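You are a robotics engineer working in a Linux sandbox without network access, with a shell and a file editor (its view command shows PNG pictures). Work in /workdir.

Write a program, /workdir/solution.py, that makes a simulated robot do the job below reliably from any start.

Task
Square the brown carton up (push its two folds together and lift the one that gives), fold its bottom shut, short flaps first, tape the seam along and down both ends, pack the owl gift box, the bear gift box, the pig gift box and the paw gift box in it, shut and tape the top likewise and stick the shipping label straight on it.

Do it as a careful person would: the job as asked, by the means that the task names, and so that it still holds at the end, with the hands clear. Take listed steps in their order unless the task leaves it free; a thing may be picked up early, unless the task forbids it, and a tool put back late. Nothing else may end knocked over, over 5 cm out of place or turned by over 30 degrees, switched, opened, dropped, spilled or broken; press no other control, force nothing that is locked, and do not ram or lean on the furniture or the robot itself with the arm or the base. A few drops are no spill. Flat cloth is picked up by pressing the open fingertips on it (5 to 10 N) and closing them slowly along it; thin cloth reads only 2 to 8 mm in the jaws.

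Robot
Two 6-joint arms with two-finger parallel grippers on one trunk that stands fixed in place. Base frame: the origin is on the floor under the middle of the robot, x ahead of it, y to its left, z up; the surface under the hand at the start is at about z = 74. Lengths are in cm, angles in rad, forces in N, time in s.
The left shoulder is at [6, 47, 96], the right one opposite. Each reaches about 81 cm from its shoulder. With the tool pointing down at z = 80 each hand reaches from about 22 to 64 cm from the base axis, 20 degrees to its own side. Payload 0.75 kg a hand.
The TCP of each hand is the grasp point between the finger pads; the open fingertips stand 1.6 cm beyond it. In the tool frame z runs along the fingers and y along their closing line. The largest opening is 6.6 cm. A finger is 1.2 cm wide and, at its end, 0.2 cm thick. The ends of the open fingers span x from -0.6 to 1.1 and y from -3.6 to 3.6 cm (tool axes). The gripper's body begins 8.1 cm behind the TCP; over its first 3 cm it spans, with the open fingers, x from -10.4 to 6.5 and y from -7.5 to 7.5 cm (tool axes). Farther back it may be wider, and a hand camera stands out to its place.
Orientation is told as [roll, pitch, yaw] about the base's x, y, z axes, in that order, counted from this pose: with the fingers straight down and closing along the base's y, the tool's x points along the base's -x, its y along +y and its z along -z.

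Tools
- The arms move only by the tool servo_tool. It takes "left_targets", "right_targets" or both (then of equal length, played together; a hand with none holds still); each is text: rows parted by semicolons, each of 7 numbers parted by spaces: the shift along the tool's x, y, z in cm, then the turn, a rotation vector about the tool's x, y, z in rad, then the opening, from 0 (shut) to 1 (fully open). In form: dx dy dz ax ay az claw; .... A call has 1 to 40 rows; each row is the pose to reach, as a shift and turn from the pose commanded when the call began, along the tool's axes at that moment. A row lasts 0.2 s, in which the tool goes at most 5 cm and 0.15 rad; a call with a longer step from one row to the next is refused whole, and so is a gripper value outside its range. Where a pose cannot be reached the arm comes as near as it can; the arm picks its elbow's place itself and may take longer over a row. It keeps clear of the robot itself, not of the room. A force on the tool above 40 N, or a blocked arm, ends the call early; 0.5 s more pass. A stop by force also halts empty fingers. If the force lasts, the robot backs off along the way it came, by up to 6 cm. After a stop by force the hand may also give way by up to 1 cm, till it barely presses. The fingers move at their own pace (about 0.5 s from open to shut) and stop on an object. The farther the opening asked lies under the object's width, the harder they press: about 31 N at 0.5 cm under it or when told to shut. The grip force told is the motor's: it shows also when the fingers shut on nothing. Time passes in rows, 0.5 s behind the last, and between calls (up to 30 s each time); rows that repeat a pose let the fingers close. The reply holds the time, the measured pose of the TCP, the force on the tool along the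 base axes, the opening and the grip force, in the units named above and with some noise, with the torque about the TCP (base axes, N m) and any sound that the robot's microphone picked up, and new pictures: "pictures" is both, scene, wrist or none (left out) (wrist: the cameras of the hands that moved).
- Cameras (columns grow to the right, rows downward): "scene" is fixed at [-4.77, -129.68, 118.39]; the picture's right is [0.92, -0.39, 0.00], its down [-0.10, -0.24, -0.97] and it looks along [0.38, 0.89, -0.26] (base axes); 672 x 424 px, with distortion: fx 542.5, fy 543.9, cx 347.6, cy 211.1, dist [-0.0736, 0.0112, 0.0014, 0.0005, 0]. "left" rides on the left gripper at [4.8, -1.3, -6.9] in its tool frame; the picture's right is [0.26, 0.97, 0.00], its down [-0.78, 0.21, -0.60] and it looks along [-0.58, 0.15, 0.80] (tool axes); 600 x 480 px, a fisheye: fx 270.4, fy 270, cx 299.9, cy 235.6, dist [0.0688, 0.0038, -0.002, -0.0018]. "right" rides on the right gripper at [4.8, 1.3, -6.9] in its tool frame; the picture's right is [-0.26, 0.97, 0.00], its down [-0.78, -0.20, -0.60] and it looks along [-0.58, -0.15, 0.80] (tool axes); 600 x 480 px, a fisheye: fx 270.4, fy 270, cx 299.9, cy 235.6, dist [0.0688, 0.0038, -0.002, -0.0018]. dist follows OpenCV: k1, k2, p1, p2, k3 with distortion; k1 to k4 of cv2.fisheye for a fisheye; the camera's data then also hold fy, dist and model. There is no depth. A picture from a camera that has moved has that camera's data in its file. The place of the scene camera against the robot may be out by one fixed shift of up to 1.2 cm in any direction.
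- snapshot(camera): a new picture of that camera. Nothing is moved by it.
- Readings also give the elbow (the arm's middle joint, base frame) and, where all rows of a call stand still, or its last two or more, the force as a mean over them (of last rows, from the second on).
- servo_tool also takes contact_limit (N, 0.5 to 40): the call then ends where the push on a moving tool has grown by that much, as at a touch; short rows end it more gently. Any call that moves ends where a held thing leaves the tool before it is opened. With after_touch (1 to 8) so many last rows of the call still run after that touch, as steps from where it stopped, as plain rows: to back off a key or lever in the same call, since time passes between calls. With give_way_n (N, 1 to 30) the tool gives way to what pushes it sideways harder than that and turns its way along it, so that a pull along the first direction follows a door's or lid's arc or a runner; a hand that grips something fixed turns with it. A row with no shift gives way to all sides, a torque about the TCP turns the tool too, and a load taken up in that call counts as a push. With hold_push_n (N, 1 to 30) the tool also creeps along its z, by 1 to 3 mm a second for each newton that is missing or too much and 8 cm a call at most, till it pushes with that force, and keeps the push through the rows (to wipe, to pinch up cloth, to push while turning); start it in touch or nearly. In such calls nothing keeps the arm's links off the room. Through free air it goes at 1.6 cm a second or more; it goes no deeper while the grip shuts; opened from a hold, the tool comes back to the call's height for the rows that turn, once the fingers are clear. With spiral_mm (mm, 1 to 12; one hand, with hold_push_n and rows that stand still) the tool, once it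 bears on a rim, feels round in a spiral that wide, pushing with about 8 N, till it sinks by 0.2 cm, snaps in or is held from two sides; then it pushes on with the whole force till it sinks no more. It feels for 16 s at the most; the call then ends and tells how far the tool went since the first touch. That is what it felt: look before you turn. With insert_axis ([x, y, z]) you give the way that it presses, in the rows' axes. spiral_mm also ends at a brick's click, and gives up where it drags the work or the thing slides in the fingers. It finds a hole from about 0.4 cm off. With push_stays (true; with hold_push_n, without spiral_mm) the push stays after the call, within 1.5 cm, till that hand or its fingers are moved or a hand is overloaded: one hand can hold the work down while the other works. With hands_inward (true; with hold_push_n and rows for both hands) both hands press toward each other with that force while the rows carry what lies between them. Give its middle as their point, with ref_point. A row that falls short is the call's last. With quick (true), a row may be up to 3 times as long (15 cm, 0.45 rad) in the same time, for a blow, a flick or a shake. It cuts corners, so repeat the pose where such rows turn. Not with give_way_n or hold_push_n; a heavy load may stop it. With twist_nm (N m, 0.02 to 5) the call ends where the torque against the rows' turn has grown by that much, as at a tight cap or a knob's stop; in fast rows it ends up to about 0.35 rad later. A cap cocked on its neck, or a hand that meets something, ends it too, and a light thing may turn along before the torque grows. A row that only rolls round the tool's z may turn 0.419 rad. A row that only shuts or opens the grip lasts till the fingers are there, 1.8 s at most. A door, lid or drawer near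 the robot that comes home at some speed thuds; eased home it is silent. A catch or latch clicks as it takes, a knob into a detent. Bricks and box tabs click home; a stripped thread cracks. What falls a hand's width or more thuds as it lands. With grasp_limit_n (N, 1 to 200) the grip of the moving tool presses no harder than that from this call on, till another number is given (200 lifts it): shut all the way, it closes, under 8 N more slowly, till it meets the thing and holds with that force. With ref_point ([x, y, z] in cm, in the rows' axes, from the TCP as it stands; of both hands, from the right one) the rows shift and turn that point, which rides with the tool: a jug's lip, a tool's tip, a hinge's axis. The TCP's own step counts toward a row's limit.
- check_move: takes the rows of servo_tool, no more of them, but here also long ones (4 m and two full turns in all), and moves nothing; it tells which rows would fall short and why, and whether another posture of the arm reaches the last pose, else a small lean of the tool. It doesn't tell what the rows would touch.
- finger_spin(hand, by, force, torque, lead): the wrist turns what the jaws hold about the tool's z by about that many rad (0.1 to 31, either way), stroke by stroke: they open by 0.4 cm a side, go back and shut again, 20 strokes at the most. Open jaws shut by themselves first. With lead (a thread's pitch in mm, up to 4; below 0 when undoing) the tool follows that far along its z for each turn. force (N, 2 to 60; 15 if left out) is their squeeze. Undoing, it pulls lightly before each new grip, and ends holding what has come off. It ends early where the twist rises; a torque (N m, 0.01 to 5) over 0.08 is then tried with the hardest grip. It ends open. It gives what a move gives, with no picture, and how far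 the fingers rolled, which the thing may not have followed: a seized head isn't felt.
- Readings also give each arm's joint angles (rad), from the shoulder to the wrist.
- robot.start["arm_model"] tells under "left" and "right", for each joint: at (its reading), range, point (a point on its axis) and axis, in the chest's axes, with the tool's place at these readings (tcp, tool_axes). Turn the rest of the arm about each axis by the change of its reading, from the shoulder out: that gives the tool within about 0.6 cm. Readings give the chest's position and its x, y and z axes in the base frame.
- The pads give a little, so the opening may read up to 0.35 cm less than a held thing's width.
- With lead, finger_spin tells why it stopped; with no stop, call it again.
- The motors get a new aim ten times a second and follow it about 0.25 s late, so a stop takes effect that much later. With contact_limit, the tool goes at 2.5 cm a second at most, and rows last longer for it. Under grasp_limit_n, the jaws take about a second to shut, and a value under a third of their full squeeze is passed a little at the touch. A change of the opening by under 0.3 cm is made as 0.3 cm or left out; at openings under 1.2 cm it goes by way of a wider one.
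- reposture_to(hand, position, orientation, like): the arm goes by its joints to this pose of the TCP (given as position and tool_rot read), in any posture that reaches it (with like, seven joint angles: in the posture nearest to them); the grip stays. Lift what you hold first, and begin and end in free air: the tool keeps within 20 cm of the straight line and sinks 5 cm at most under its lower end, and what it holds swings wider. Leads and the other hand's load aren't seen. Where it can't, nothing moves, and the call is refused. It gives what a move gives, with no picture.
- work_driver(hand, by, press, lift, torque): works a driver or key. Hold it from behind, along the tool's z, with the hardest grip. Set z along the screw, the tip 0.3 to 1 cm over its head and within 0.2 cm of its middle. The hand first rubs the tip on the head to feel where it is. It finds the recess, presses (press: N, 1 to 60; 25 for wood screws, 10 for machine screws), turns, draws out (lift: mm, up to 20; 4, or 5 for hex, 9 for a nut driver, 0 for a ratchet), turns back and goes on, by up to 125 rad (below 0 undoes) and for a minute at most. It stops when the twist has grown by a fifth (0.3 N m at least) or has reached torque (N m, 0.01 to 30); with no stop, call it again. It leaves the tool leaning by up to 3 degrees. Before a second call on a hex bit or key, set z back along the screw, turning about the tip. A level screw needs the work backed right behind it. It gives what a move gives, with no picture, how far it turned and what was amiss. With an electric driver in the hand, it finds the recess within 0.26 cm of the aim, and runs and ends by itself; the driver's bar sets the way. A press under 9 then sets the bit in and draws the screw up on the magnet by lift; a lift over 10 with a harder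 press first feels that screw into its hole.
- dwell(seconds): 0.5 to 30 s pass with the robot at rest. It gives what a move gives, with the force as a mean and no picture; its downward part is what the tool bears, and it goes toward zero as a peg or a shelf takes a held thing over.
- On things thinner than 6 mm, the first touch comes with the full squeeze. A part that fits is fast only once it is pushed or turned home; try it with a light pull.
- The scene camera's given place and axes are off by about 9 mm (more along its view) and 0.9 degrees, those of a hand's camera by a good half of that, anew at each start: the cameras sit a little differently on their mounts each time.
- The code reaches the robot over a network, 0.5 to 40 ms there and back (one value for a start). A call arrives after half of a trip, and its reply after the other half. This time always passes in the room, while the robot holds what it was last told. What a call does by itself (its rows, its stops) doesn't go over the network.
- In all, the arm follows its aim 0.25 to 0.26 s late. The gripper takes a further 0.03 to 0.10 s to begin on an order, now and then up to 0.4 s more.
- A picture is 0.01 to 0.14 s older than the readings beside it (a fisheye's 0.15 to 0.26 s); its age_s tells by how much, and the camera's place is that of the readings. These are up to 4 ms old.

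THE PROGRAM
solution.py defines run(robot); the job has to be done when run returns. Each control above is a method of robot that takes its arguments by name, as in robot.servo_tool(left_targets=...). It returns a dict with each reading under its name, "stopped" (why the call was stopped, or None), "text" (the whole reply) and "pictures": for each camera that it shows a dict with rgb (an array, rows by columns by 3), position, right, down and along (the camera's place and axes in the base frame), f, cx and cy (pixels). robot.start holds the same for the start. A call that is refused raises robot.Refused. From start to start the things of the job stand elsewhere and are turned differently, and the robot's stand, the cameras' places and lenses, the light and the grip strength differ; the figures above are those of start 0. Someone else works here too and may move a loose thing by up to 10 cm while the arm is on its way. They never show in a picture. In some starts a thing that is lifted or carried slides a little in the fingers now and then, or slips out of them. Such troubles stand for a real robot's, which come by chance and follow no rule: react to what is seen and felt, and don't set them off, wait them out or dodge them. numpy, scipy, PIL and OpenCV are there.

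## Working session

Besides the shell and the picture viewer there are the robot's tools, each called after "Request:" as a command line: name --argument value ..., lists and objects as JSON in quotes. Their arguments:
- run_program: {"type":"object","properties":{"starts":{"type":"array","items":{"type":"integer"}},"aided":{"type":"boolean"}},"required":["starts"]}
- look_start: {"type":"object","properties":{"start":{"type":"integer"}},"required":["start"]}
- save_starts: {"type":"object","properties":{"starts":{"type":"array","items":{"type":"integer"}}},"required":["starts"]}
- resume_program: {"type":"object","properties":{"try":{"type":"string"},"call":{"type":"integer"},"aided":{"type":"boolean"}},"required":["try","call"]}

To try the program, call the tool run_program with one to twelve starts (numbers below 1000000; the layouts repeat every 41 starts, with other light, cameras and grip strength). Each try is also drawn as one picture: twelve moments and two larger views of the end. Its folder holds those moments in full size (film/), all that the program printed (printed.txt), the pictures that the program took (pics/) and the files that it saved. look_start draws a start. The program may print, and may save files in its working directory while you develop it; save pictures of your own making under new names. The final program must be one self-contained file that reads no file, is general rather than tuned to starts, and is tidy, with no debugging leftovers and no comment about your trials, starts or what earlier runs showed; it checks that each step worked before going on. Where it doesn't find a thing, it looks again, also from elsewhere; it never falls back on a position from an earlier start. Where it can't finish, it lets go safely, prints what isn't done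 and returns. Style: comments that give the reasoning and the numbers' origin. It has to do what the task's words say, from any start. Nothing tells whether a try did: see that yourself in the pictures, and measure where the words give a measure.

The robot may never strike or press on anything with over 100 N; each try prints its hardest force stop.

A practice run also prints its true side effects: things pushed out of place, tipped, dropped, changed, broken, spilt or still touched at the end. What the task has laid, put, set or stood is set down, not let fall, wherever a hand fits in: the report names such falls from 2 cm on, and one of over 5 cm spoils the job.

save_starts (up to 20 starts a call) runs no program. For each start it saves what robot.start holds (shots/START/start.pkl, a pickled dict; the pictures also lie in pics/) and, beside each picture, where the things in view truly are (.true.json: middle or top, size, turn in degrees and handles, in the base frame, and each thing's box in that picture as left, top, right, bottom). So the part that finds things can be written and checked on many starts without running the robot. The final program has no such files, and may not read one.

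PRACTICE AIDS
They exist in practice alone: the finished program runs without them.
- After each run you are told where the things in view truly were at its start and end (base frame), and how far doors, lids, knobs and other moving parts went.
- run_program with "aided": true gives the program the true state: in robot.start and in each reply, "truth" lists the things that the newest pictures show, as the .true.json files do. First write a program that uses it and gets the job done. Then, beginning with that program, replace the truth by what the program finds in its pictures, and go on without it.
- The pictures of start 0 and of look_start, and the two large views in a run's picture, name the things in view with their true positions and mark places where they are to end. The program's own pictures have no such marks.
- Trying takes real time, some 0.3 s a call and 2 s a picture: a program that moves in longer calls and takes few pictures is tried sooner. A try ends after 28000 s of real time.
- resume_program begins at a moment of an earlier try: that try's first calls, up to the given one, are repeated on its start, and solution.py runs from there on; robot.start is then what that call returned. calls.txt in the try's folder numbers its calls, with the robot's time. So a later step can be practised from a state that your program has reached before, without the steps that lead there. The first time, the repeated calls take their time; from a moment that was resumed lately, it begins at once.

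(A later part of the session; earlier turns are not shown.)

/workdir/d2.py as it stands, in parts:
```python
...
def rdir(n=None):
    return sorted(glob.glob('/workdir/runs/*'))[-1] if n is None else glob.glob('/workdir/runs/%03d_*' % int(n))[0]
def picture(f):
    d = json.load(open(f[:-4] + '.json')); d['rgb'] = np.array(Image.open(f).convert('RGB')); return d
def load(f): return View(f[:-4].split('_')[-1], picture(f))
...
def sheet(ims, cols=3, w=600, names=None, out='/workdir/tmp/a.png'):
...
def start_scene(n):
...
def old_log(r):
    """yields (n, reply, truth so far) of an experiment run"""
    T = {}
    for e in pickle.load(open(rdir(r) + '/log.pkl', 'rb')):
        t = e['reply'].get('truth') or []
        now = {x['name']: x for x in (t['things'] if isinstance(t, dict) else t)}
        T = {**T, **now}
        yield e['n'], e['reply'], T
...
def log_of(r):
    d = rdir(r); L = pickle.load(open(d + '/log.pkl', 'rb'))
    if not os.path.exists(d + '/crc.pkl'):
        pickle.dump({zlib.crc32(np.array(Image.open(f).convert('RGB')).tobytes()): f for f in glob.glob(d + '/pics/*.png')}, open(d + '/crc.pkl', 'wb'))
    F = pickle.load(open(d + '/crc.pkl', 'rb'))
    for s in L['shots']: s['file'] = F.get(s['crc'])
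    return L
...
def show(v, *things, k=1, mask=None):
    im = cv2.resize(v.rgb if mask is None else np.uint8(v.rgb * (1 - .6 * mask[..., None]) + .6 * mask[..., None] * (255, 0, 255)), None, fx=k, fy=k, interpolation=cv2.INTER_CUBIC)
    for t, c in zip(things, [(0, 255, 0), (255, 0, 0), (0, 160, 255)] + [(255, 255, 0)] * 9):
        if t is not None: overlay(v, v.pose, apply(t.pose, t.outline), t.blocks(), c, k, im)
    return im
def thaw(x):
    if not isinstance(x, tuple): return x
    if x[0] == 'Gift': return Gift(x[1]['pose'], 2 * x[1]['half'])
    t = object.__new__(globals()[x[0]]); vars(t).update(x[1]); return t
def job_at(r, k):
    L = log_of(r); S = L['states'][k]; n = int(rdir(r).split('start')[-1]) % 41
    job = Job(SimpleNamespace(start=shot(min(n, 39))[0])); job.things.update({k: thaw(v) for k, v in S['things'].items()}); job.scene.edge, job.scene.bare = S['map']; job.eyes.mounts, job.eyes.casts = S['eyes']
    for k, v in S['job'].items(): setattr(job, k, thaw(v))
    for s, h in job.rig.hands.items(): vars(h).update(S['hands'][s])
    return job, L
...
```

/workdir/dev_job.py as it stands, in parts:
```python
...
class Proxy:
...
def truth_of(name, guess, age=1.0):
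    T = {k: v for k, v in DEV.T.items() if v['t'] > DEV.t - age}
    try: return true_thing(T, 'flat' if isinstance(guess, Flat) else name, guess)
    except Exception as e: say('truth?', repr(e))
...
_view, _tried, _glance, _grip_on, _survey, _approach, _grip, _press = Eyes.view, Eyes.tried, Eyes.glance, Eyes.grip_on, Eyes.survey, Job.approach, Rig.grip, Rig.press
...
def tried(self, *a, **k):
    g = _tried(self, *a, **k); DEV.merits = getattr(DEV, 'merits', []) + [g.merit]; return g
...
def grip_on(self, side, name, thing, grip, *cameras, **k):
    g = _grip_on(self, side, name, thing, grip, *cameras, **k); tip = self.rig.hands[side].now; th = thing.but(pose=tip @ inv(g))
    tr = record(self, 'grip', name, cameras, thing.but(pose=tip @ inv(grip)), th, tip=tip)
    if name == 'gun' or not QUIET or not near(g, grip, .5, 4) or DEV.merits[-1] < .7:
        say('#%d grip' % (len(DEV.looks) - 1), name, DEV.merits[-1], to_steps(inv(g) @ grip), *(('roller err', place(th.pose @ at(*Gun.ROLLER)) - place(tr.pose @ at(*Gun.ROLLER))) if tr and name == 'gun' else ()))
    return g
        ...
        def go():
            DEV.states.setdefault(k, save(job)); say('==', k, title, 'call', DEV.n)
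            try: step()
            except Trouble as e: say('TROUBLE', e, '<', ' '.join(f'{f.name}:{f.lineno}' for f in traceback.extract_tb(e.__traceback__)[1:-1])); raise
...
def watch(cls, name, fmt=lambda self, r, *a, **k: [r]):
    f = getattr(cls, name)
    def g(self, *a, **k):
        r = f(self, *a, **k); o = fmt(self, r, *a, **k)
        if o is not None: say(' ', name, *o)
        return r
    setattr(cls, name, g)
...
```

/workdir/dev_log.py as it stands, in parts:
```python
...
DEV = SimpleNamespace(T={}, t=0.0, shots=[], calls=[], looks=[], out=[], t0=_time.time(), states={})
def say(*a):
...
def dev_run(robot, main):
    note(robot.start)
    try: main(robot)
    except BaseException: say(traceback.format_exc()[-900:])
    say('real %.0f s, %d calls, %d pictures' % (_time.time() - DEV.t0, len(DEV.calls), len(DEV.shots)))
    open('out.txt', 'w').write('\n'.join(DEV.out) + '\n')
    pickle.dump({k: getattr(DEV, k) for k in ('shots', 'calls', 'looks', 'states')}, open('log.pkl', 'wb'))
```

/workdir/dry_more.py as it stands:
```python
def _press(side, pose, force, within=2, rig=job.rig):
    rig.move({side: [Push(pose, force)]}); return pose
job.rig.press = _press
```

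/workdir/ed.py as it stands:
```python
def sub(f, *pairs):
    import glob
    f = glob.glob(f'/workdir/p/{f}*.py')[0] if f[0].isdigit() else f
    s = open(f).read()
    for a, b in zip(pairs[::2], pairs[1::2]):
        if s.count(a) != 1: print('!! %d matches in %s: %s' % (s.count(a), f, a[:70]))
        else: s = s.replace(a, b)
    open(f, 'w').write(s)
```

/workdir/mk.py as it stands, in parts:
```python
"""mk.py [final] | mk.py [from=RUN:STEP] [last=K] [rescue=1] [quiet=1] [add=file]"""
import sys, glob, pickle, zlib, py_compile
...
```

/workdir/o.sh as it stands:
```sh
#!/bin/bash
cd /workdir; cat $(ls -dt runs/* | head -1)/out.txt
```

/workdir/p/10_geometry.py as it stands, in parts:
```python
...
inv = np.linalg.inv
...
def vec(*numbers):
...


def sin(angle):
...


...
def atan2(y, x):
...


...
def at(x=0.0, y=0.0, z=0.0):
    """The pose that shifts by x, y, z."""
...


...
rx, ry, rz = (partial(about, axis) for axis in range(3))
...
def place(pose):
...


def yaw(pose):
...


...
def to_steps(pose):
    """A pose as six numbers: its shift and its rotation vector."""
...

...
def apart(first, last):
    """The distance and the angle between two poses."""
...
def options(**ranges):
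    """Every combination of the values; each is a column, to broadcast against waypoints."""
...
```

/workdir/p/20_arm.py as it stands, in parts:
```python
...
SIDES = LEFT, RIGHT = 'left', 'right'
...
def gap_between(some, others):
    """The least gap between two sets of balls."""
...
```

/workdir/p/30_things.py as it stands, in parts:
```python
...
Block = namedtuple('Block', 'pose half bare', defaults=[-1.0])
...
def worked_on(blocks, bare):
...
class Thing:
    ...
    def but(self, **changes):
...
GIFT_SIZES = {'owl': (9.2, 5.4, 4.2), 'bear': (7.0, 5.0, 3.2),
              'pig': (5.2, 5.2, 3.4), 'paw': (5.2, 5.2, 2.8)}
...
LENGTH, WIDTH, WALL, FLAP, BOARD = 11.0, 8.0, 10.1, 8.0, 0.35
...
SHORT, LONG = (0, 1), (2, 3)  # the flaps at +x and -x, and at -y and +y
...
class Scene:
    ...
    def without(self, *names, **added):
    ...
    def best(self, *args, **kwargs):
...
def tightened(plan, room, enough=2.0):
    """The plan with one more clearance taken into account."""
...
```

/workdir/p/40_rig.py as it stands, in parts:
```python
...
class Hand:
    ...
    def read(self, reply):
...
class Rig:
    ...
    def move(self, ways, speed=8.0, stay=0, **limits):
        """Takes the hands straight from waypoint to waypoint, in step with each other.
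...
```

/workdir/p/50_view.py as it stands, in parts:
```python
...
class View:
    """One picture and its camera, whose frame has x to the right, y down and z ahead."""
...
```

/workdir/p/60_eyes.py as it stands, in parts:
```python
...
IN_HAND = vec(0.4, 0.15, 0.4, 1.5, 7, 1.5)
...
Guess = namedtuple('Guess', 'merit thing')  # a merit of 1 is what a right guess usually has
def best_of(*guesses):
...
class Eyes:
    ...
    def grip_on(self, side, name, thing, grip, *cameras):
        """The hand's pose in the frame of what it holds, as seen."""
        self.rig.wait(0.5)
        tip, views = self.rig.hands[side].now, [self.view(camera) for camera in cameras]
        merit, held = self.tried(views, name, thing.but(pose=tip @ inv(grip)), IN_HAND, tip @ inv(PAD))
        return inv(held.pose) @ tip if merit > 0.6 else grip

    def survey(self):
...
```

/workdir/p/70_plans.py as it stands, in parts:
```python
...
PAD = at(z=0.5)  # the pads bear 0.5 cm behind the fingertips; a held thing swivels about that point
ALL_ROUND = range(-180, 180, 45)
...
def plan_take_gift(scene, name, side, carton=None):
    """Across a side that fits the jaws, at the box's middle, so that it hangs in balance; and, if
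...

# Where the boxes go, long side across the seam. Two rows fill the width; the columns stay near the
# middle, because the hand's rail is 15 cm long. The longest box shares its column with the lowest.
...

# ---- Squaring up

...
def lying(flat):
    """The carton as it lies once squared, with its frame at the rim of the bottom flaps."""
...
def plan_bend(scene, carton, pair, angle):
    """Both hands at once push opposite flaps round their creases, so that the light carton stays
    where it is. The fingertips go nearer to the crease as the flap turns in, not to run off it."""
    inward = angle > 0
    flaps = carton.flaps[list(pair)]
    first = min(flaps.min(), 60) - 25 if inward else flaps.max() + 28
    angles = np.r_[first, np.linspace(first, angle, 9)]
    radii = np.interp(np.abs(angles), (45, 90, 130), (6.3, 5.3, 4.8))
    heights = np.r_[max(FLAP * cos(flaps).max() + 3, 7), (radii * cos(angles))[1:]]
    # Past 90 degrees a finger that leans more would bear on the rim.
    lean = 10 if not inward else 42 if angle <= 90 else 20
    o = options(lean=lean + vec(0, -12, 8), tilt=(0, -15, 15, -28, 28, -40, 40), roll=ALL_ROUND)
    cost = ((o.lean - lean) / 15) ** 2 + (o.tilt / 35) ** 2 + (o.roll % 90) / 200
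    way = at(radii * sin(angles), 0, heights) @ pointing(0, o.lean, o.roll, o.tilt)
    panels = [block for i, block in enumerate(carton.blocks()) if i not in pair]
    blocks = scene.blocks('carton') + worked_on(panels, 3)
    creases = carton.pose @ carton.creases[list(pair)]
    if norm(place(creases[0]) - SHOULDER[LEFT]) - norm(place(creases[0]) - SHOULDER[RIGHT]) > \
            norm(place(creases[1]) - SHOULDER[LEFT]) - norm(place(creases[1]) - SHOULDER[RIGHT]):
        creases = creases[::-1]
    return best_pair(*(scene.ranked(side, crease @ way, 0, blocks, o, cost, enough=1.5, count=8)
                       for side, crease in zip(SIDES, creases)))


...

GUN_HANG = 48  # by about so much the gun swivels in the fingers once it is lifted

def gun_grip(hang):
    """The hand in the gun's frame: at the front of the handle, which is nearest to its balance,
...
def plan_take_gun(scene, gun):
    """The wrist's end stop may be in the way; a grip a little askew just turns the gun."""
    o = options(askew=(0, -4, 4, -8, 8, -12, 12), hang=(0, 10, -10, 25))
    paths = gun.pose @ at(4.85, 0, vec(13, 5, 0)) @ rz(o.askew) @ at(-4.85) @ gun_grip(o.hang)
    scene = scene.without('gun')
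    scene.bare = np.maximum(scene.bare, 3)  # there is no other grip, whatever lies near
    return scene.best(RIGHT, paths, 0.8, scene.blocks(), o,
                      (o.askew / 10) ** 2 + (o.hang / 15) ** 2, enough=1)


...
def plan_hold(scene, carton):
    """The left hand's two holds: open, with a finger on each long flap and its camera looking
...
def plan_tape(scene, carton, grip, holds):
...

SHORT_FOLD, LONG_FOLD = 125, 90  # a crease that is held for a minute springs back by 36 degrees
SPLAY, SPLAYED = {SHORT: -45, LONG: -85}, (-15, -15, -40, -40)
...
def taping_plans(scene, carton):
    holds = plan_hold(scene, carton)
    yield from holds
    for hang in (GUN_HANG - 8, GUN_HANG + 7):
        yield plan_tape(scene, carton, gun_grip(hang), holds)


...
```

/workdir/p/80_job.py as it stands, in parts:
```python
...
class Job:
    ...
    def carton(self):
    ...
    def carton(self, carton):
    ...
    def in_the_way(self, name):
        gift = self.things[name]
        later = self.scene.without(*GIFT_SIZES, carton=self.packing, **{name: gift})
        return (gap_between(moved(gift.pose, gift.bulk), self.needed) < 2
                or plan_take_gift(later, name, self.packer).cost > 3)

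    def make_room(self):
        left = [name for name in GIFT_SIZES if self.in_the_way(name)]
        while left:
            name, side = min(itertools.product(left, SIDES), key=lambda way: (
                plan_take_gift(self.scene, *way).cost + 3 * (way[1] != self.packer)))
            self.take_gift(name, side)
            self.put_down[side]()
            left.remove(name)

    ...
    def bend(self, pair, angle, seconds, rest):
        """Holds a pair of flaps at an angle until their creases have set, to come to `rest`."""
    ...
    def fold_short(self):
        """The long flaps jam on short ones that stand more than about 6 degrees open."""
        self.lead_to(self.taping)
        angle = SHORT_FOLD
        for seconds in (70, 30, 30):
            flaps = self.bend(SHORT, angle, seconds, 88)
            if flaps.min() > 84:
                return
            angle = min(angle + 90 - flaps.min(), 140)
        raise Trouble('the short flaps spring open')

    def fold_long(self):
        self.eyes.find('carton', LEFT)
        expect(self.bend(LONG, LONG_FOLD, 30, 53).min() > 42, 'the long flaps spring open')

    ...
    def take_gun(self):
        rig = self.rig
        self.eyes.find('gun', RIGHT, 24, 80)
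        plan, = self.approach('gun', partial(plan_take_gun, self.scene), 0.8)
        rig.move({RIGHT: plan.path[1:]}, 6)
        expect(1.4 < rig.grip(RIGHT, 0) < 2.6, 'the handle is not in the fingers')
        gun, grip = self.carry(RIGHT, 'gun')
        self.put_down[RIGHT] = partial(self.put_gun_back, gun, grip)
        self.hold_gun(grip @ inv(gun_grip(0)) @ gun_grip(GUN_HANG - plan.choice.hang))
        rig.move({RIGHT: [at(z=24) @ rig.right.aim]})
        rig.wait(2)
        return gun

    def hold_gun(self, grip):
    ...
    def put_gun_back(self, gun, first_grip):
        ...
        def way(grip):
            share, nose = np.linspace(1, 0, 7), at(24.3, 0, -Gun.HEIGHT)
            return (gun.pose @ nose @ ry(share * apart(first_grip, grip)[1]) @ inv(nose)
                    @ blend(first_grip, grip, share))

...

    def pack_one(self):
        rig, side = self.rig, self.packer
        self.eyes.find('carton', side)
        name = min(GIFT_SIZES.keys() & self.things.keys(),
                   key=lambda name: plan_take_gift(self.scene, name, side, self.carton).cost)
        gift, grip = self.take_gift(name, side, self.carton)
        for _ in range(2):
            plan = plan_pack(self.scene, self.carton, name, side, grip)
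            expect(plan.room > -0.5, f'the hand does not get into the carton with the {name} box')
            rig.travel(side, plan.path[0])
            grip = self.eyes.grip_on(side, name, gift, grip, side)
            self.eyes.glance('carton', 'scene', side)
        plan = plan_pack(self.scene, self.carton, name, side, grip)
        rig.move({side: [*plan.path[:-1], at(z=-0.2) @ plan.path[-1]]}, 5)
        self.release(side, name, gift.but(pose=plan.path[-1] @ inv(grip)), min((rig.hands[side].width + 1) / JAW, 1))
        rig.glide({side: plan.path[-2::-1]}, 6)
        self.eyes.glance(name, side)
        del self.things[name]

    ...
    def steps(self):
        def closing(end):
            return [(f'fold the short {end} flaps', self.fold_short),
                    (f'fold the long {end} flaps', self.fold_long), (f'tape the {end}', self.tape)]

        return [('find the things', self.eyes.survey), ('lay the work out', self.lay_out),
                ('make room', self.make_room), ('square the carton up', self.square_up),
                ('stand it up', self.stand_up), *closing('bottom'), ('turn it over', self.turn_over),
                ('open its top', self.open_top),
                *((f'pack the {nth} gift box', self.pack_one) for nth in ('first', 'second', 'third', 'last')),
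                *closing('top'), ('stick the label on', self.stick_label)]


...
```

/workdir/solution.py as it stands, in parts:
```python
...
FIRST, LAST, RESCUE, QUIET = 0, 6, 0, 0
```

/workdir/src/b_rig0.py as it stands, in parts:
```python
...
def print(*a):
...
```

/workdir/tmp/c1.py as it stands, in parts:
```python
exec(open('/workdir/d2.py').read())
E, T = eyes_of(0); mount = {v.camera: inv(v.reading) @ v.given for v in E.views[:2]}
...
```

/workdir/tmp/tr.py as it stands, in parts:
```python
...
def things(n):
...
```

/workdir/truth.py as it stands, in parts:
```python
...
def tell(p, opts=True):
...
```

View /workdir/tmp/a.png

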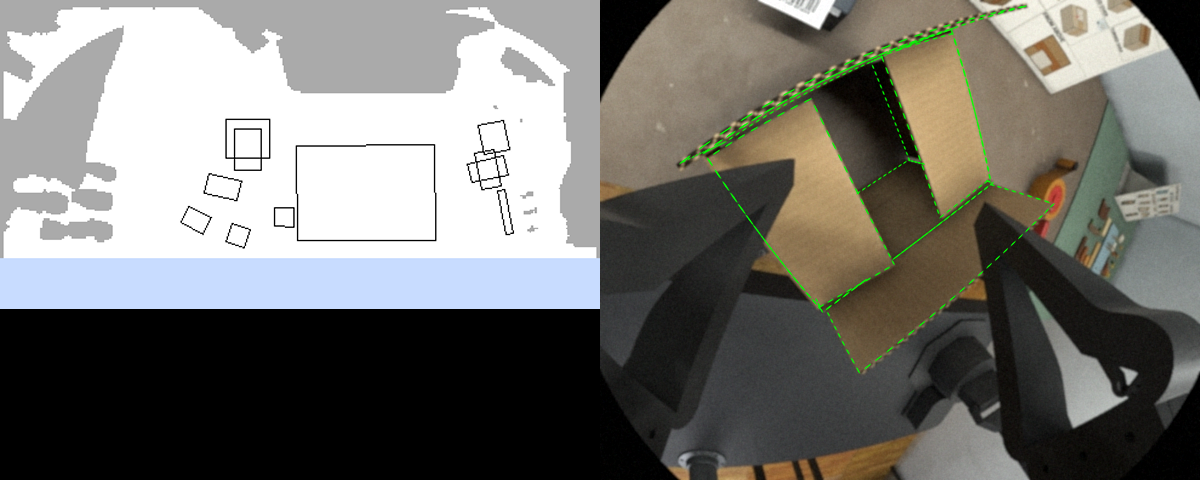

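```bash
cd /workdir; grep -l "flap" runs/*/out.txt runs/*/printed.txt 2>/dev/null | tr '\n' ' '
```

```text
runs/066_start0/out.txt runs/003_start0/printed.txt 
```

```bash
cd /workdir && cat >> dev_job.py <<'E'
def peek(rig, tag='peek'):
    rig.robot.snapshot(camera='scene'); th = rig.scene.things.get('carton'); tr = truth_of('carton', th if isinstance(th, Carton) else lying(th))
    if tr: say('  ', tag, np.r_[place(tr.pose), yaw(tr.pose)], np.r_[tr.skew, tr.flaps].round().astype(int))
    return tr
watch(Rig, 'wait', lambda self, r, s: peek(self, 'held') and None if s > 5 and not QUIET else None)
E
sed -i "s/    except BaseException: say(traceback.format_exc()\[-900:\])/    except Trouble: pass\n    except BaseException as e: say(repr(e), '<', ' '.join(f'{f.name}:{f.lineno}' for f in traceback.extract_tb(e.__traceback__)[3:]))/" dev_log.py
python3 - <<'E'
from ed import sub
sub('80', "if flaps.min() > 84:", "if flaps.min() > 74:")
E
python3 mk.py from=066:5 last=7
```

```text
resume 066_start0 call 183
```

Request:
resume_program --try "066_start0" --call 183 --aided true

```text
start 0: the program ran to its end; ended at 468 s after 34 calls; force stops 0; side effects: ct fence tipped; ct fence was pushed out of place; pk carton back bottom is still touched; pk carton front bottom is still touched; picture: runs/067_start0/film.png
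truly, at the start (base frame, cm): owl gift box middle [43.1, 8.4, 76.1], turned -102.0 degrees; brown carton inside top [37.0, -23.0, 82.3], turned -90.0 degrees; bear gift box middle [34.1, 15.7, 75.6], turned -117.0 degrees; pig gift box middle [29.8, 4.2, 75.7], turned 160.0 degrees; paw gift box middle [34.9, -8.5, 75.4], turned 88.0 degrees; shipping label middle [53.5, 1.5, 81.5], turned -90.0 degrees; brown carton back wall middle [41.5, -39.0, 75.1], turned to 178.0 degrees (shut 90.0, open 0.0); brown carton right wall middle [41.5, -42.0, 74.5], turned to 2.0 degrees (shut 90.0, open 0.0); brown carton back bottom flap middle [32.4, -39.0, 75.1], turned to 0.0 degrees (shut 90.0, open 0.0); brown carton back top flap middle [50.6, -39.0, 75.1], turned to 0.0 degrees (shut 90.0, open 0.0); brown carton right bottom flap middle [32.8, -42.0, 74.5], turned to -0.0 degrees (shut 90.0, open 0.0); brown carton right top flap middle [50.2, -42.0, 74.5], turned to -0.0 degrees (shut 90.0, open 0.0); brown carton front bottom flap middle [32.4, -23.0, 74.2], turned to 0.0 degrees (shut 90.0, open 0.0); brown carton left wall middle [41.5, -20.0, 74.8], turned to 2.0 degrees (shut 90.0, open 0.0); brown carton front top flap middle [50.6, -23.0, 74.2], turned to 0.0 degrees (shut 90.0, open 0.0); brown carton left bottom flap middle [32.8, -20.0, 74.8], turned to 0.0 degrees (shut 90.0, open 0.0)
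truly, at the end (base frame, cm): brown carton middle [45.0, -2.2, 87.1], turned 133.0 degrees; shipping label middle [53.5, 1.5, 81.5], turned -90.0 degrees; brown carton back bottom flap middle [33.7, -13.3, 96.2], turned to 7.9 degrees (shut 90.0, open 0.0); brown carton front bottom flap middle [44.7, -2.5, 96.2], turned to 6.7 degrees (shut 90.0, open 0.0); brown carton back wall middle [33.3, -13.7, 87.1], turned to 89.1 degrees (shut 90.0, open 0.0); brown carton right bottom flap middle [34.3, -2.7, 92.5], turned to 79.8 degrees (shut 90.0, open 0.0); brown carton left bottom flap middle [44.0, -13.2, 92.1], turned to 85.9 degrees (shut 90.0, open 0.0); brown carton left wall middle [46.8, -16.1, 87.1], turned to 90.9 degrees (shut 90.0, open 0.0); brown carton back top flap middle [33.2, -13.7, 78.0], turned to -1.3 degrees (shut 90.0, open 0.0); brown carton front top flap middle [44.8, -2.4, 78.0], turned to 3.4 degrees (shut 90.0, open 0.0); label feeder middle [56.1, 1.5, 77.7], turned -90.0 degrees; brown carton left top flap middle [46.8, -16.1, 78.4], turned to 0.1 degrees (shut 90.0, open 0.0)
truly, parts that move: brown carton back wall turns from 90 (shut) to 0 (open) degrees: 178 at the start, 45 to 178 on the way, 89.1 at the end; brown carton right wall turns from 90 (shut) to 0 (open) degrees: 2 at the start, 2 to 135 on the way, 90.9 at the end; brown carton back bottom flap turns from 90 (shut) to 0 (open) degrees: 0 at the start, -6.6 to 7.9 on the way, 7.9 at the end; brown carton back top flap turns from 90 (shut) to 0 (open) degrees: 0 at the start, -1.3 to 0 on the way, -1.3 at the end; brown carton right bottom flap turns from 90 (shut) to 0 (open) degrees: -0 at the start, -0 to 131.8 on the way, 79.8 at the end; brown carton right top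 flap turns from 90 (shut) to 0 (open) degrees: -0 at the start, -0 to -0 on the way, -0 at the end; brown carton front bottom flap turns from 90 (shut) to 0 (open) degrees: 0 at the start, -1.4 to 6.7 on the way, 6.7 at the end; brown carton left wall turns from 90 (shut) to 0 (open) degrees: 2 at the start, 2 to 135 on the way, 90.9 at the end
```

```bash
cd /workdir && ./o.sh
```

```text
  338 == 5 fold the short bottom flaps call 183
  347 #0 see carton ls 0.93 err [-0.4 -0.5 -0.1  0.9] [-1  0 -3  2 -2] true [ 36.4 -10.2  92.1 142.3] [0 0 0 0 0]
  355 #1 see carton lrs 0.92 err [-0.  -0.1 -0.1  0. ] [ 0 -1  1  1 -4] true [ 36.4 -10.2  92.1 142.3] [0 0 0 0 0]
  355    bend/l 0.3 finger-0x16x18@9 lean=20 tilt=0 roll=-135
  433    held [ 35.9 -10.1  92.1 142.6] [ -2 132 142  -1  -2]
  445 #2 see carton ls 0.94 err [-0.3 -0.2  0.1 -0.1] [0 0 2 0 0] true [ 36.  -10.4  92.1 142.6] [-2 80 86 -1 -2]
  445 == 6 fold the long bottom flaps call 205
  447 #3 see carton ls 0.93 err [-0.2 -0.2  0.1  0.3] [ 0 -3  3  0  0] true [ 36.  -10.4  92.1 142.6] [-2 80 86 -1 -2]
  463 #4 see carton lrs 0.99 err [-0.1 -0.2  0.2  0. ] [0 3 2 0 0] true [ 36.  -10.4  92.1 142.6] [-2 80 86 -1 -2]
  463    bend/l 0.8 reach@0 lean=42 tilt=15 roll=-135
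  468 STOP stopped in row 19 (left hand): the arm was blocked; the commanded pose is now the measured one
  468 TROUBLE stopped in row 19 (left hand): the arm was blocked; the commanded pose is now the measured one < fold_long:1974 bend:1955 move:716 send:684
  468 real 336 s, 21 calls, 13 pictures
```

```bash
cd /workdir && cat > tmp/t.py <<'E'
exec(open('/workdir/d2.py').read())
seen=set()
for r in range(20,63):
    try: log=list(old_log(r))
    except Exception: continue
    last=None; out=[]
    for n,rep,T in log:
        f=[T.get(f'brown carton {s} bottom flap',{'now':0})['now'] for s in ('left','right','front','back')]
        if (last is None or np.abs(np.subtract(f,last)).max()>14) and max(f)>20:
            key=tuple(np.round(f))
            if key not in seen: out.append('%d:'%rep.get('t',0)+','.join('%.0f'%x for x in f))
            seen.add(key); last=f
    if len(out)>2: print(r,rdir(r)[-2:],' '.join(out[:14]))
E
python3 tmp/t.py; sed -n 60,100p p/20_arm.py
```

```text
25 16 76:44,39,-0,-0 78:87,86,-2,-2 81:43,42,-2,-2 85:129,125,-2,-1 89:67,64,-2,-1
26 16 94:130,124,-2,-1 96:70,67,-2,-1 105:129,126,-2,-1 110:77,76,-2,-1 113:157,157,-2,-1 117:85,84,-2,-1 120:158,157,-2,0 129:89,88,-2,1
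27 16 156:89,88,37,16 158:90,90,90,85 192:89,88,53,53
34 16 240:89,89,54,64 241:90,90,54,90 262:89,89,53,53

def balls(centres, radius, depth=0.0):
    centres = np.asarray(centres, float)
    ones = np.ones(centres.shape[:-1])
    return np.concatenate([centres, np.stack([ones * radius, ones * depth], -1)], -1)


def moved(pose, bulk):
    return balls(apply(pose, bulk[..., :3]), bulk[..., 3], bulk[..., 4])


def hand_part(*rows):
    rows = np.array(rows, float)
    return balls(rows[:, :3], rows[:, 3], -rows[:, 2])


NOTHING = np.zeros((0, 5))
# A finger is a wedge: its back flares by 22 degrees, its sides by 12.
FINGER = hand_part(*[(x, r, z, r) for x in (-0.4, 0.4) for r, z in
                     ((0.3, -0.3), (0.5, -1.3), (0.8, -2.6), (1.25, -4.3), (1.9, -6.6))],
                   (-0.2, 2, -8.8, 2.1))
# The rail that the fingers run on, the motor behind it, and the bracket opposite the camera.
PALM = hand_part(*[(x, y, -11, 1.7) for x in (-1.15, 0.65) for y in np.linspace(-6.2, 6.2, 5)],
                 *[(-0.25, 0, z, 3.2) for z in (-13.6, -16.1, -18.6, -21.6)],
                 (3, 0, -10.4, 1.5), (-4.8, 0, -14.1, 2),
                 (-10, -1, -11.2, 1.5), (-10, 1, -11.2, 1.5), (-8.9, 0, -13.2, 2.9))
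CAMERA = {side: vec(4.8, 1.3 * MIRROR[side], -6.9) - place(TIP) for side in SIDES}
ROD_RADII = [3.2] * 3 + [2.4] * 4 + [3.6, 3.2] + [2.4] * 4  # from the wrist toward the shoulder


def hand_bulk(side, claw, load=NOTHING):
    finger = FINGER + vec(0, 3.3 * claw, 0, 0, 0)
    camera = hand_part((*CAMERA[side] + (0.5, 0, -0.7), 1.4))
    return np.vstack([finger, finger * (1, -1, 1, 1, 1), camera, PALM, load])


def arm_bulk(side, joints, claw, load=NOTHING):
    """The balls of the forearm and upper arm, then those of the hand and its load."""
    crank, elbow, wrist, tip = links(side, joints)
    crank, elbow, wrist = (place(link)[..., None, :] for link in (crank, elbow, wrist))
    share = np.linspace(0, 1, 8)[:, None]
```

```bash
cd /workdir && export OMP_NUM_THREADS=1 OPENBLAS_NUM_THREADS=1
python3 - <<'E'
from ed import sub
s=open('p/70_plans.py').read()
a,b=s.index("# Where the boxes go"),s.index("# ---- Squaring up")
s=s[:a]+'''# The order of packing, and for each box how far from the seam it goes and on top of which. The
# short flaps have to swing far into the carton to stay shut, so the boxes go in two stacks across
# its middle, where those flaps leave 6 cm free.
SLOTS = {'owl': (-3.2, None), 'pig': (5.0, None), 'paw': (4.8, 'pig'), 'bear': (-3.2, 'owl')}
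PACKING_LEAN = 28  # lifts the hand's bracket over the rim, and still keeps its camera off the boxes


def slot(name):
    """The box's middle in the carton's frame."""
    y, below = SLOTS[name]
    return vec(0, y, BOARD - WALL + GIFT_SIZES[name][2] / 2 + (GIFT_SIZES[below][2] if below else 0))


def plan_pack(scene, carton, name, side, grip):
    """Down near the middle, out to the slot below the rim but above the other boxes, and down.

    The box may come down a little tilted; it then stands on an edge and settles when let go.
    """
    half, (_, y, z) = vec(*GIFT_SIZES[name]) / 2, slot(name)
    o = options(turn=(90, -90), pitch=(0, -6, 6, -14, 14), tilt=(0, -8, 8))
    attitude = rz(o.turn) @ rx(o.tilt) @ ry(o.pitch)
    heights = z - half[2] + np.abs(attitude[..., 2, :3]) @ half + vec(19, 9, 5.5, 0)
    paths = carton.pose @ at(0, y * vec(0.3, 0.5, 1, 1), heights) @ attitude @ grip
    packed = [Block(carton.pose @ at(*slot(other)) @ rz(90), vec(*GIFT_SIZES[other]) / 2, 1)
              for other in itertools.takewhile(name.__ne__, SLOTS)]
    blocks = scene.blocks('carton', *SLOTS) + worked_on(carton.blocks(), 0.1) + packed
    return scene.best(side, paths, 0.92, blocks, o, (o.pitch / 10) ** 2 + (o.tilt / 10) ** 2, enough=1.5)


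'''+s[b:]
open('p/70_plans.py','w').write(s)
sub('70', """    lean = 10 if not inward else 42 if angle <= 90 else 20
    o = options(lean=lean + vec(0, -12, 8), tilt=(0, -15, 15, -28, 28, -40, 40), roll=ALL_ROUND)
    cost = ((o.lean - lean) / 15) ** 2 + (o.tilt / 35) ** 2 + (o.roll % 90) / 200
    way = at(radii * sin(angles), 0, heights)""", """    lean = 10 if not inward else 42 if angle <= 90 else 0
    o = options(lean=lean + vec(0, -12, 8), tilt=(0, -15, 15, -28, 28, -40, 40), roll=ALL_ROUND, y=(0, -2, 2))
    cost = ((o.lean - lean) / 15) ** 2 + (o.tilt / 35) ** 2 + (o.roll % 90) / 200 + (o.y / 2) ** 2
    way = at(radii * sin(angles), o.y, heights)""",
"SHORT_FOLD, LONG_FOLD = 125, 90  # a crease that is held for a minute springs back by 36 degrees",
"SHORT_FOLD, LONG_FOLD = 145, 90  # a crease that is held for 20 s keeps 0.6 of its bend")
sub('80', """        left = [name for name in GIFT_SIZES if self.in_the_way(name)]
        while left:
""", """        left = list(SLOTS)
        while left := [name for name in left if self.in_the_way(name)]:
""", "later = self.scene.without(*GIFT_SIZES, carton=self.packing, **{name: gift})", "later = self.scene.without(carton=self.packing)",
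"plan_take_gift(later, name, self.packer).cost > 3", "plan_take_gift(later, name, self.packer).cost > 1.5",
"""        angle = SHORT_FOLD
        for seconds in (70, 30, 30):
            flaps = self.bend(SHORT, angle, seconds, 88)
            if flaps.min() > 74:
                return
            angle = min(angle + 90 - flaps.min(), 140)
""", """        for more in (0, 6, 12):
            if self.bend(SHORT, SHORT_FOLD + more, 25, 90).min() > 84:
                return
""", "LONG_FOLD, 30, 53", "LONG_FOLD, 20, 53",
"""    def pack_one(self):""", "    def pack(self, name):", """        name = min(GIFT_SIZES.keys() & self.things.keys(),
                   key=lambda name: plan_take_gift(self.scene, name, side, self.carton).cost)
""", "", "*((f'pack the {nth} gift box', self.pack_one) for nth in ('first', 'second', 'third', 'last')),", "*((f'pack the {name} gift box', partial(self.pack, name)) for name in SLOTS),")
E
python3 dry.py "[0,9]" 0.7; python3 mk.py from=066:5 last=7
```

```text
0 left 1011s cpu 23: bend/l 0.1 rail-0x22x8@8, bend/l 0.7 rail-0x22x8@9, bend/r -1.0 other
9 left 995s cpu 28: take_gift/l 0.5 finger-11x8x0@2, bend/l 0.1 rail-0x22x8@8, take_gift/l 0.5 q5@2, jump left q6 34, jump left q6 36, bend/l 0.7 rail-0x22x8@9, bend/r -1.0 other
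resume 066_start0 call 183
```

```bash
cd /workdir && export OMP_NUM_THREADS=1 OPENBLAS_NUM_THREADS=1; python3 - <<'E'
from ed import sub
sub('30', """    pairs = [(left, tightened(right, gap_between(left.swept, right.swept).min() - 1))
             for left in lefts for right in rights]
    return min(pairs, key=lambda pair: pair[0].cost + pair[1].cost)
""", """    lowest, best = np.inf, None
    for left, right in sorted(itertools.product(lefts, rights), key=lambda pair: pair[0].cost + pair[1].cost):
        if left.cost + right.cost < lowest - 0.2:
            right = tightened(right, gap_between(left.swept, right.swept).min() - 1)
            if left.cost + right.cost < lowest:
                lowest, best = left.cost + right.cost, (left, right)
    return best
""")
sub('70', "enough=1.5, count=8)", "enough=1.5, count=50)")
E
python3 dry.py "[0,9]" 0.7; python3 mk.py from=066:5 last=7
```

```text
0 left 1010s cpu 26: bend/l 0.1 rail-0x22x8@8, bend/l 0.7 rail-0x22x8@9, bend/r 0.7 rail-0x22x8@9
9 left 994s cpu 31: take_gift/l 0.5 finger-11x8x0@2, bend/l 0.1 rail-0x22x8@8, take_gift/l 0.5 q5@2, jump left q6 34, jump left q6 36, bend/l 0.7 rail-0x22x8@9, bend/r 0.7 rail-0x22x8@9
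resume 066_start0 call 183
```

Request:
resume_program --try "066_start0" --call 183 --aided true

```text
start 0: the program ran to its end; ended at 554 s after 87 calls; force stops 0; side effects: ct fence tipped; ct fence was pushed out of place; pk carton back bottom is still touched; pk carton front bottom is still touched; pk gun is still touched; picture: runs/068_start0/film.png
truly, at the start (base frame, cm): owl gift box middle [43.1, 8.4, 76.1], turned -102.0 degrees; brown carton inside top [37.0, -23.0, 82.3], turned -90.0 degrees; bear gift box middle [34.1, 15.7, 75.6], turned -117.0 degrees; pig gift box middle [29.8, 4.2, 75.7], turned 160.0 degrees; paw gift box middle [34.9, -8.5, 75.4], turned 88.0 degrees; shipping label middle [53.5, 1.5, 81.5], turned -90.0 degrees; brown carton back wall middle [41.5, -39.0, 75.1], turned to 178.0 degrees (shut 90.0, open 0.0); brown carton right wall middle [41.5, -42.0, 74.5], turned to 2.0 degrees (shut 90.0, open 0.0); brown carton back bottom flap middle [32.4, -39.0, 75.1], turned to 0.0 degrees (shut 90.0, open 0.0); brown carton back top flap middle [50.6, -39.0, 75.1], turned to 0.0 degrees (shut 90.0, open 0.0); brown carton right bottom flap middle [32.8, -42.0, 74.5], turned to -0.0 degrees (shut 90.0, open 0.0); brown carton right top flap middle [50.2, -42.0, 74.5], turned to -0.0 degrees (shut 90.0, open 0.0); brown carton front bottom flap middle [32.4, -23.0, 74.2], turned to 0.0 degrees (shut 90.0, open 0.0); brown carton left wall middle [41.5, -20.0, 74.8], turned to 2.0 degrees (shut 90.0, open 0.0); brown carton front top flap middle [50.6, -23.0, 74.2], turned to 0.0 degrees (shut 90.0, open 0.0); brown carton left bottom flap middle [32.8, -20.0, 74.8], turned to 0.0 degrees (shut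 90.0, open 0.0)
truly, at the end (base frame, cm): brown carton middle [41.1, -3.6, 87.1], turned 142.0 degrees; owl gift box middle [52.4, 22.3, 76.1], turned -100.0 degrees; brown carton inside top [36.0, -10.0, 91.6], turned 142.0 degrees; bear gift box middle [41.9, 32.1, 75.6], turned -120.0 degrees; pig gift box middle [55.7, 36.2, 75.7], turned 150.0 degrees; paw gift box middle [48.5, 42.1, 76.1], turned 130.0 degrees; shipping label middle [53.5, 1.5, 81.5], turned -90.0 degrees; brown carton right bottom flap middle [30.3, -5.6, 91.8], turned to 90.0 degrees (shut 90.0, open 0.0); red tape gun middle [50.8, -25.4, 95.9], turned -159.0 degrees; brown carton back bottom flap middle [33.3, -13.1, 92.2], turned to 90.3 degrees (shut 90.0, open 0.0); brown carton front bottom flap middle [38.6, -6.8, 92.2], turned to 90.3 degrees (shut 90.0, open 0.0); brown carton right wall middle [27.1, -3.0, 87.1], turned to 89.0 degrees (shut 90.0, open 0.0); brown carton back wall middle [30.8, -16.3, 87.1], turned to 91.0 degrees (shut 90.0, open 0.0); brown carton left bottom flap middle [41.6, -14.3, 91.7], turned to 92.3 degrees (shut 90.0, open 0.0); brown carton right top flap middle [27.1, -3.0, 78.4], turned to -0.0 degrees (shut 90.0, open 0.0); brown carton left wall middle [44.7, -16.8, 87.1], turned to 89.0 degrees (shut 90.0, open 0.0)
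truly, parts that move: brown carton back wall turns from 90 (shut) to 0 (open) degrees: 178 at the start, 89.8 to 178 on the way, 91 at the end; brown carton right wall turns from 90 (shut) to 0 (open) degrees: 2 at the start, 2 to 90.2 on the way, 89 at the end; brown carton back bottom flap turns from 90 (shut) to 0 (open) degrees: 0 at the start, -1.5 to 90.4 on the way, 90.3 at the end; brown carton back top flap turns from 90 (shut) to 0 (open) degrees: 0 at the start, -1.1 to 2.7 on the way, -1.1 at the end; brown carton right bottom flap turns from 90 (shut) to 0 (open) degrees: -0 at the start, -0 to 147.4 on the way, 90 at the end; brown carton right top flap turns from 90 (shut) to 0 (open) degrees: -0 at the start, -0 to -0 on the way, -0 at the end; brown carton front bottom flap turns from 90 (shut) to 0 (open) degrees: 0 at the start, -1.5 to 90.4 on the way, 90.3 at the end; brown carton left wall turns from 90 (shut) to 0 (open) degrees: 2 at the start, 2 to 90.2 on the way, 89 at the end
```

```bash
cd /workdir && ./o.sh
```

```text
  338 == 5 fold the short bottom flaps call 183
  347 #0 see carton ls 0.94 err [-0.3 -0.5 -0.1  1.2] [-1 -1 -3  2  0] true [ 36.4 -10.2  92.1 142.3] [0 0 0 0 0]
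  354 #1 see carton lrs 0.93 err [-0.2 -0.  -0.1  0.2] [ 0 -1  3 -3 -3] true [ 36.4 -10.2  92.1 142.3] [0 0 0 0 0]
  354    bend/l -0.4 finger-0x16x18@9 lean=8 tilt=-15 roll=-135 y=-2
  354    bend/r 0.2 finger-0x16x18@9 lean=0 tilt=-15 roll=-135 y=-2
  386    held [ 35.9  -9.9  92.1 144.5] [ -1 142 150  -2  -2]
  396 #2 see carton ls 0.93 err [-0.2 -0.2  0.   0.7] [ 0 -4  3 -1  1] true [ 36.2 -10.2  92.1 144.1] [-2 85 91 -1 -1]
  406 #3 see carton lrs 0.97 err [-0.2 -0.3  0.1  0.5] [ 0  1 -5 -1  0] true [ 36.2 -10.2  92.1 144.1] [-2 85 91 -1 -1]
  406    bend/l -0.3 rail-0x22x8@9 lean=8 tilt=-15 roll=-180 y=-2
  406    bend/r -0.3 finger-0x16x18@9 lean=0 tilt=0 roll=135 y=0
  436    held [ 36.   -9.7  92.1 143.3] [ -3 147 152  -1  -1]
  448 #4 see carton ls 0.93 err [-0.3 -0.2  0.3 -0.6] [ 1 -3  4  2  1] true [ 36.2 -10.   92.1 142.6] [-2 98 98 -1 -1]
  448 == 6 fold the long bottom flaps call 218
  450 #5 see carton ls 0.94 err [-0.2 -0.2  0.4 -0.7] [ 1 -2  4  3  1] true [ 36.2 -10.   92.1 142.6] [-2 98 98 -1 -1]
  460 #6 BAD carton lrs 0.88 err [-0.3 -0.3  0.3 -0.2] [ 0 -8 -2 -1  2] true [ 36.2 -10.   92.1 142.6] [-2 98 98 -1 -1]
  488    held [ 35.6 -10.4  92.1 141.7] [ 0 90 92 90 90]
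  497 #7 see carton ls 1.03 err [-0.1 -0.1  0.3  0.2] [ 0 -2  4  2  0] true [ 35.6 -10.3  92.1 141.7] [-1 89 92 53 53]
  497 == 7 tape the bottom call 237
  508 #8 see gun rs 1.21 err [ 0.2 -0.1 -0.   0.8]
  515 #9 see gun rs 1.22 err [ 0.3 -0.2 -0.   1. ]
  520   width 2.17 miss [ 0.   0.1 -0. ]
  531 #10 see carton ls 1.03 err [-0.3 -0.2  0.3 -0.1] [ 0 -2  2  0  0] true [ 35.6 -10.3  92.1 141.7] [-1 89 92 53 53]
  537   press left [0.  0.  0.1]
  538 #11 see carton ls 0.88 err [ 0.1 -0.5  0.2 -0.6] [ 1 -1 -4 -1  1] true [ 35.9 -10.   92.2 141.7] [-1 90 92 90 90]
  541 #12 grip gun 0.26 [ 0.  0.  0.  0.  0. -0.] roller err [-5.7 -1.   9.9]
  549 #13 grip gun 0.48 [ 0.  0.  0.  0.  0. -0.] roller err [ 5.3 12.5 -4.8]
  554 TROUBLE the right hand met no surface where expected < tape:2042 felt:2038 press:2321 press:752
  554 real 258 s, 53 calls, 34 pictures
```

```bash
cd /workdir && export OMP_NUM_THREADS=1 OPENBLAS_NUM_THREADS=1; cat >> d2.py <<'E'
def look_at(r, k, L=None):
    """(eyes, views, before, after, true, look) of a logged look"""
    L = L or log_of(r); F = pickle.load(open(rdir(r) + '/crc.pkl', 'rb')); l = L['looks'][k]; V = []
    for c, crc, pose in l['views']: v = View(c, picture(F[crc]), l['arms']); v.pose = pose; V.append(v)
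    E = object.__new__(Eyes); E.scene = SimpleNamespace(blocks=lambda *a: [Block(*b) for b in l['others']], things={l['name']: thaw(l['before'])}); E.casts = l['casts']
    E.rig = SimpleNamespace(random=np.random.default_rng(0), wait=lambda s: 0, hands={s: SimpleNamespace(now=l.get('tip')) for s in SIDES}); E.view = lambda c: [v for v in V if v.camera == c][0]
    return E, V, thaw(l['before']), thaw(l['after']), thaw(l['true']), l
def looks_sheet(r, ks, w=450, cols=4):
    ims = []
    for k in ks:
        E, V, b, a, t, l = look_at(r, k); ims += [show(v, a, t)[::-1, ::-1] if v.camera in SIDES else show(v, a, t) for v in V]
    sheet(ims, cols, w)
E
cat > tmp/t.py <<'E'
exec(open('/workdir/d2.py').read())
for k in (12,13):
    E,V,b,a,t,l=look_at(68,k); g=inv(t.pose)@l['tip']; print(place(g@inv(PAD)), g[:3,2], atan2(g[0,2],-g[2,2]), to_steps(inv(gun_grip(0))@g))
L=log_of(68); print([(c[0]['t'],c[0]['right_width'],c[0]['right_finger_force']) for c in L['calls'] if 518<c[0]['t']<545][::2])
looks_sheet(68,[12,13],400)
E
python3 tmp/t.py
```

```text
[ 5.24 -0.12 23.82] [ 0.    0.01 -1.  ] 0.02250793366269526 [  0.39   0.11 -23.82   0.46   0.02   0.24]
[5.09 0.25 0.  ] [ 0.04 -0.   -1.  ] 2.2123719289467365 [ 0.26 -0.25 -0.   -0.09  2.21  0.33]
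[(519.6, 2.17, 30.4), (525.7, 2.17, 31.0), (530.9, 2.17, 30.8), (536.2, 2.17, 31.4), (537.9, 2.17, 31.3)]
```

View /workdir/tmp/a.png

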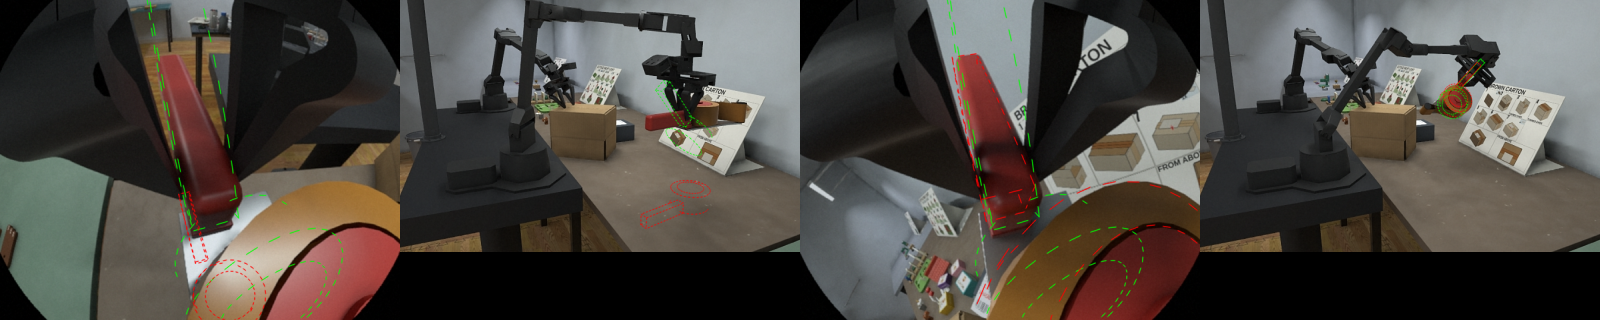

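```bash
cd /workdir && export OMP_NUM_THREADS=1 OPENBLAS_NUM_THREADS=1; cat > tmp/t.py <<'E'
exec(open('/workdir/d2.py').read())
job,L=job_at(68,7); H=plan_hold(job.scene,job.taping)
print([(h,tell(plan_tape(job.scene,job.taping,gun_grip(h),H),0)) for h in (0,15,25,35,45,55)])
for n in range(40):
    if n in (21,24,33): continue
    S,sc=start_scene(n); gun=sc.things['gun']; s=sc.without('gun','carton',*GIFT_SIZES); s.bare=np.maximum(s.bare,3); r=[]
    for h in (42,25):
        o = options(askew=(0, -4, 4, -8, 8), hang=[h])
        p=s.best(RIGHT, gun.pose @ at(4.85, 0, vec(13, 5, 0)) @ rz(o.askew) @ at(-4.85) @ gun_grip(o.hang), .8, s.blocks(), o,(o.askew / 10) ** 2,enough=1); r.append(tell(p,0)[11:] if p.room<1 else 'ok')
    print(n,np.r_[place(gun.pose)[:2],yaw(gun.pose)].round().astype(int),*r,end='; ')
E
python3 tmp/t.py
```

```text
[(0, 'tape/r -9.0 jump'), (15, 'tape/r -9.0 jump'), (25, 'tape/r 2.3 beside@8'), (35, 'tape/r 2.3 beside@8'), (45, 'tape/r 2.3 beside@8'), (55, 'tape/r 0.2 reach@0')]
0 [ 35 -71  12] ok ok; 1 [ 47 -61  45] ok ok; 2 [ 48 -67  12] ok ok; 3 [ 44 -55  33] ok ok; 4 [ 35 -62 -15] ok 2; 5 [ 28 -60  45] ok ok; 6 [ 53 -49  33] ok ok; 7 [ 36 -67  12] ok ok; 8 [ 33 -59   3] ok ok; 9 [ 40 -74  45] ok ok; 10 [ 36 -61  12] ok ok; 11 [ 41 -58 -12] 0 2; 12 [ 39 -72  33] ok ok; 13 [ 35 -59 -15] ok 2; 14 [ 37 -66  12] ok ok; 15 [ 40 -61  12] ok ok; 16 [ 43 -45   6] 0 2; 17 [ 39 -65  15] ok ok; 18 [ 42 -58   9] ok ok; 19 [ 55 -51  33] ok ok; 20 [ 49 -54  45] ok ok; 22 [ 37 -67   6] ok ok; 23 [ 37 -51  45] ok ok; 25 [ 43 -63  15] ok ok; 26 [ 30 -68 -24] ok 2; 27 [ 42 -57   0] ok ok; 28 [ 42 -46  15] ok 2; 29 [ 62 -60  39] ok ok; 30 [ 41 -75  30] ok ok; 31 [ 50 -48  -9] ok ok; 32 [ 51 -48  45] ok ok; 34 [ 37 -74  -9] ok ok; 35 [ 39 -49  -3] ok @2; 36 [ 40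 -65  36] ok ok; 37 [ 34 -63   6] ok ok; 38 [ 43 -67  27] ok ok; 39 [ 32 -38  -6] my-bench@2 ok; 
```

```bash
cd /workdir && export OMP_NUM_THREADS=1 OPENBLAS_NUM_THREADS=1; python3 - <<'E'
from ed import sub
sub('70', "GUN_HANG = 48  # by about so much the gun swivels in the fingers once it is lifted", """# The nose-heavy gun may swivel in the fingers until its handle rests against the palm, at about
# 50 degrees. So the hand takes it leaning almost that much.
GUN_HANG = 43""", "hang=(0, 10, -10, 25))", "hang=GUN_HANG - vec(0, 7, 14))", "(o.hang / 15) ** 2, enough=1)", "((o.hang - GUN_HANG) / 12) ** 2, enough=1)",
"for hang in (GUN_HANG - 8, GUN_HANG + 7):", "for hang in (GUN_HANG - 8, GUN_HANG + 10):",
"""    paths = gun.pose @ at(4.85, 0, vec(13, 5, 0))""", """    paths = gun.pose @ at(4.85, 0, vec(13, 5, 0))""")
sub('80', """        self.hold_gun(grip @ inv(gun_grip(0)) @ gun_grip(GUN_HANG - plan.choice.hang))
        rig.move({RIGHT: [at(z=24) @ rig.right.aim]})
""", """        rig.move({RIGHT: [at(z=16) @ rig.right.aim]})
""", "ry(share * apart(first_grip, grip)[1])", "ry(share * max(to_steps(first_grip @ inv(grip))[4], 0))")
sub('60', """        merit, held = self.tried(views, name, thing.but(pose=tip @ inv(grip)), IN_HAND, tip @ inv(PAD))
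        return inv(held.pose) @ tip if merit > 0.6 else grip
""", """        pads, guess = tip @ inv(PAD), Guess(0.6, thing.but(pose=tip @ inv(grip)))
        for swivel in (0, -12, 12, -24, 24, -36, 36):
            if guess.merit < 0.85:
                held = thing.but(pose=pads @ ry(swivel) @ PAD @ inv(grip))
                guess = best_of(guess, self.tried(views, name, held, IN_HAND, pads))
        return inv(guess.thing.pose) @ tip
""")
s=open('dev_job.py').read()
s=s.replace("    g = _grip_on(self","    DEV.merits = []; g = _grip_on(self").replace("DEV.merits[-1] < .7","max(DEV.merits) < .7").replace("name, DEV.merits[-1], to_steps","name, max(DEV.merits), to_steps")
open('dev_job.py','w').write(s)
E
python3 mk.py from=068:7 last=13
```

```text
resume 068_start0 call 237
```

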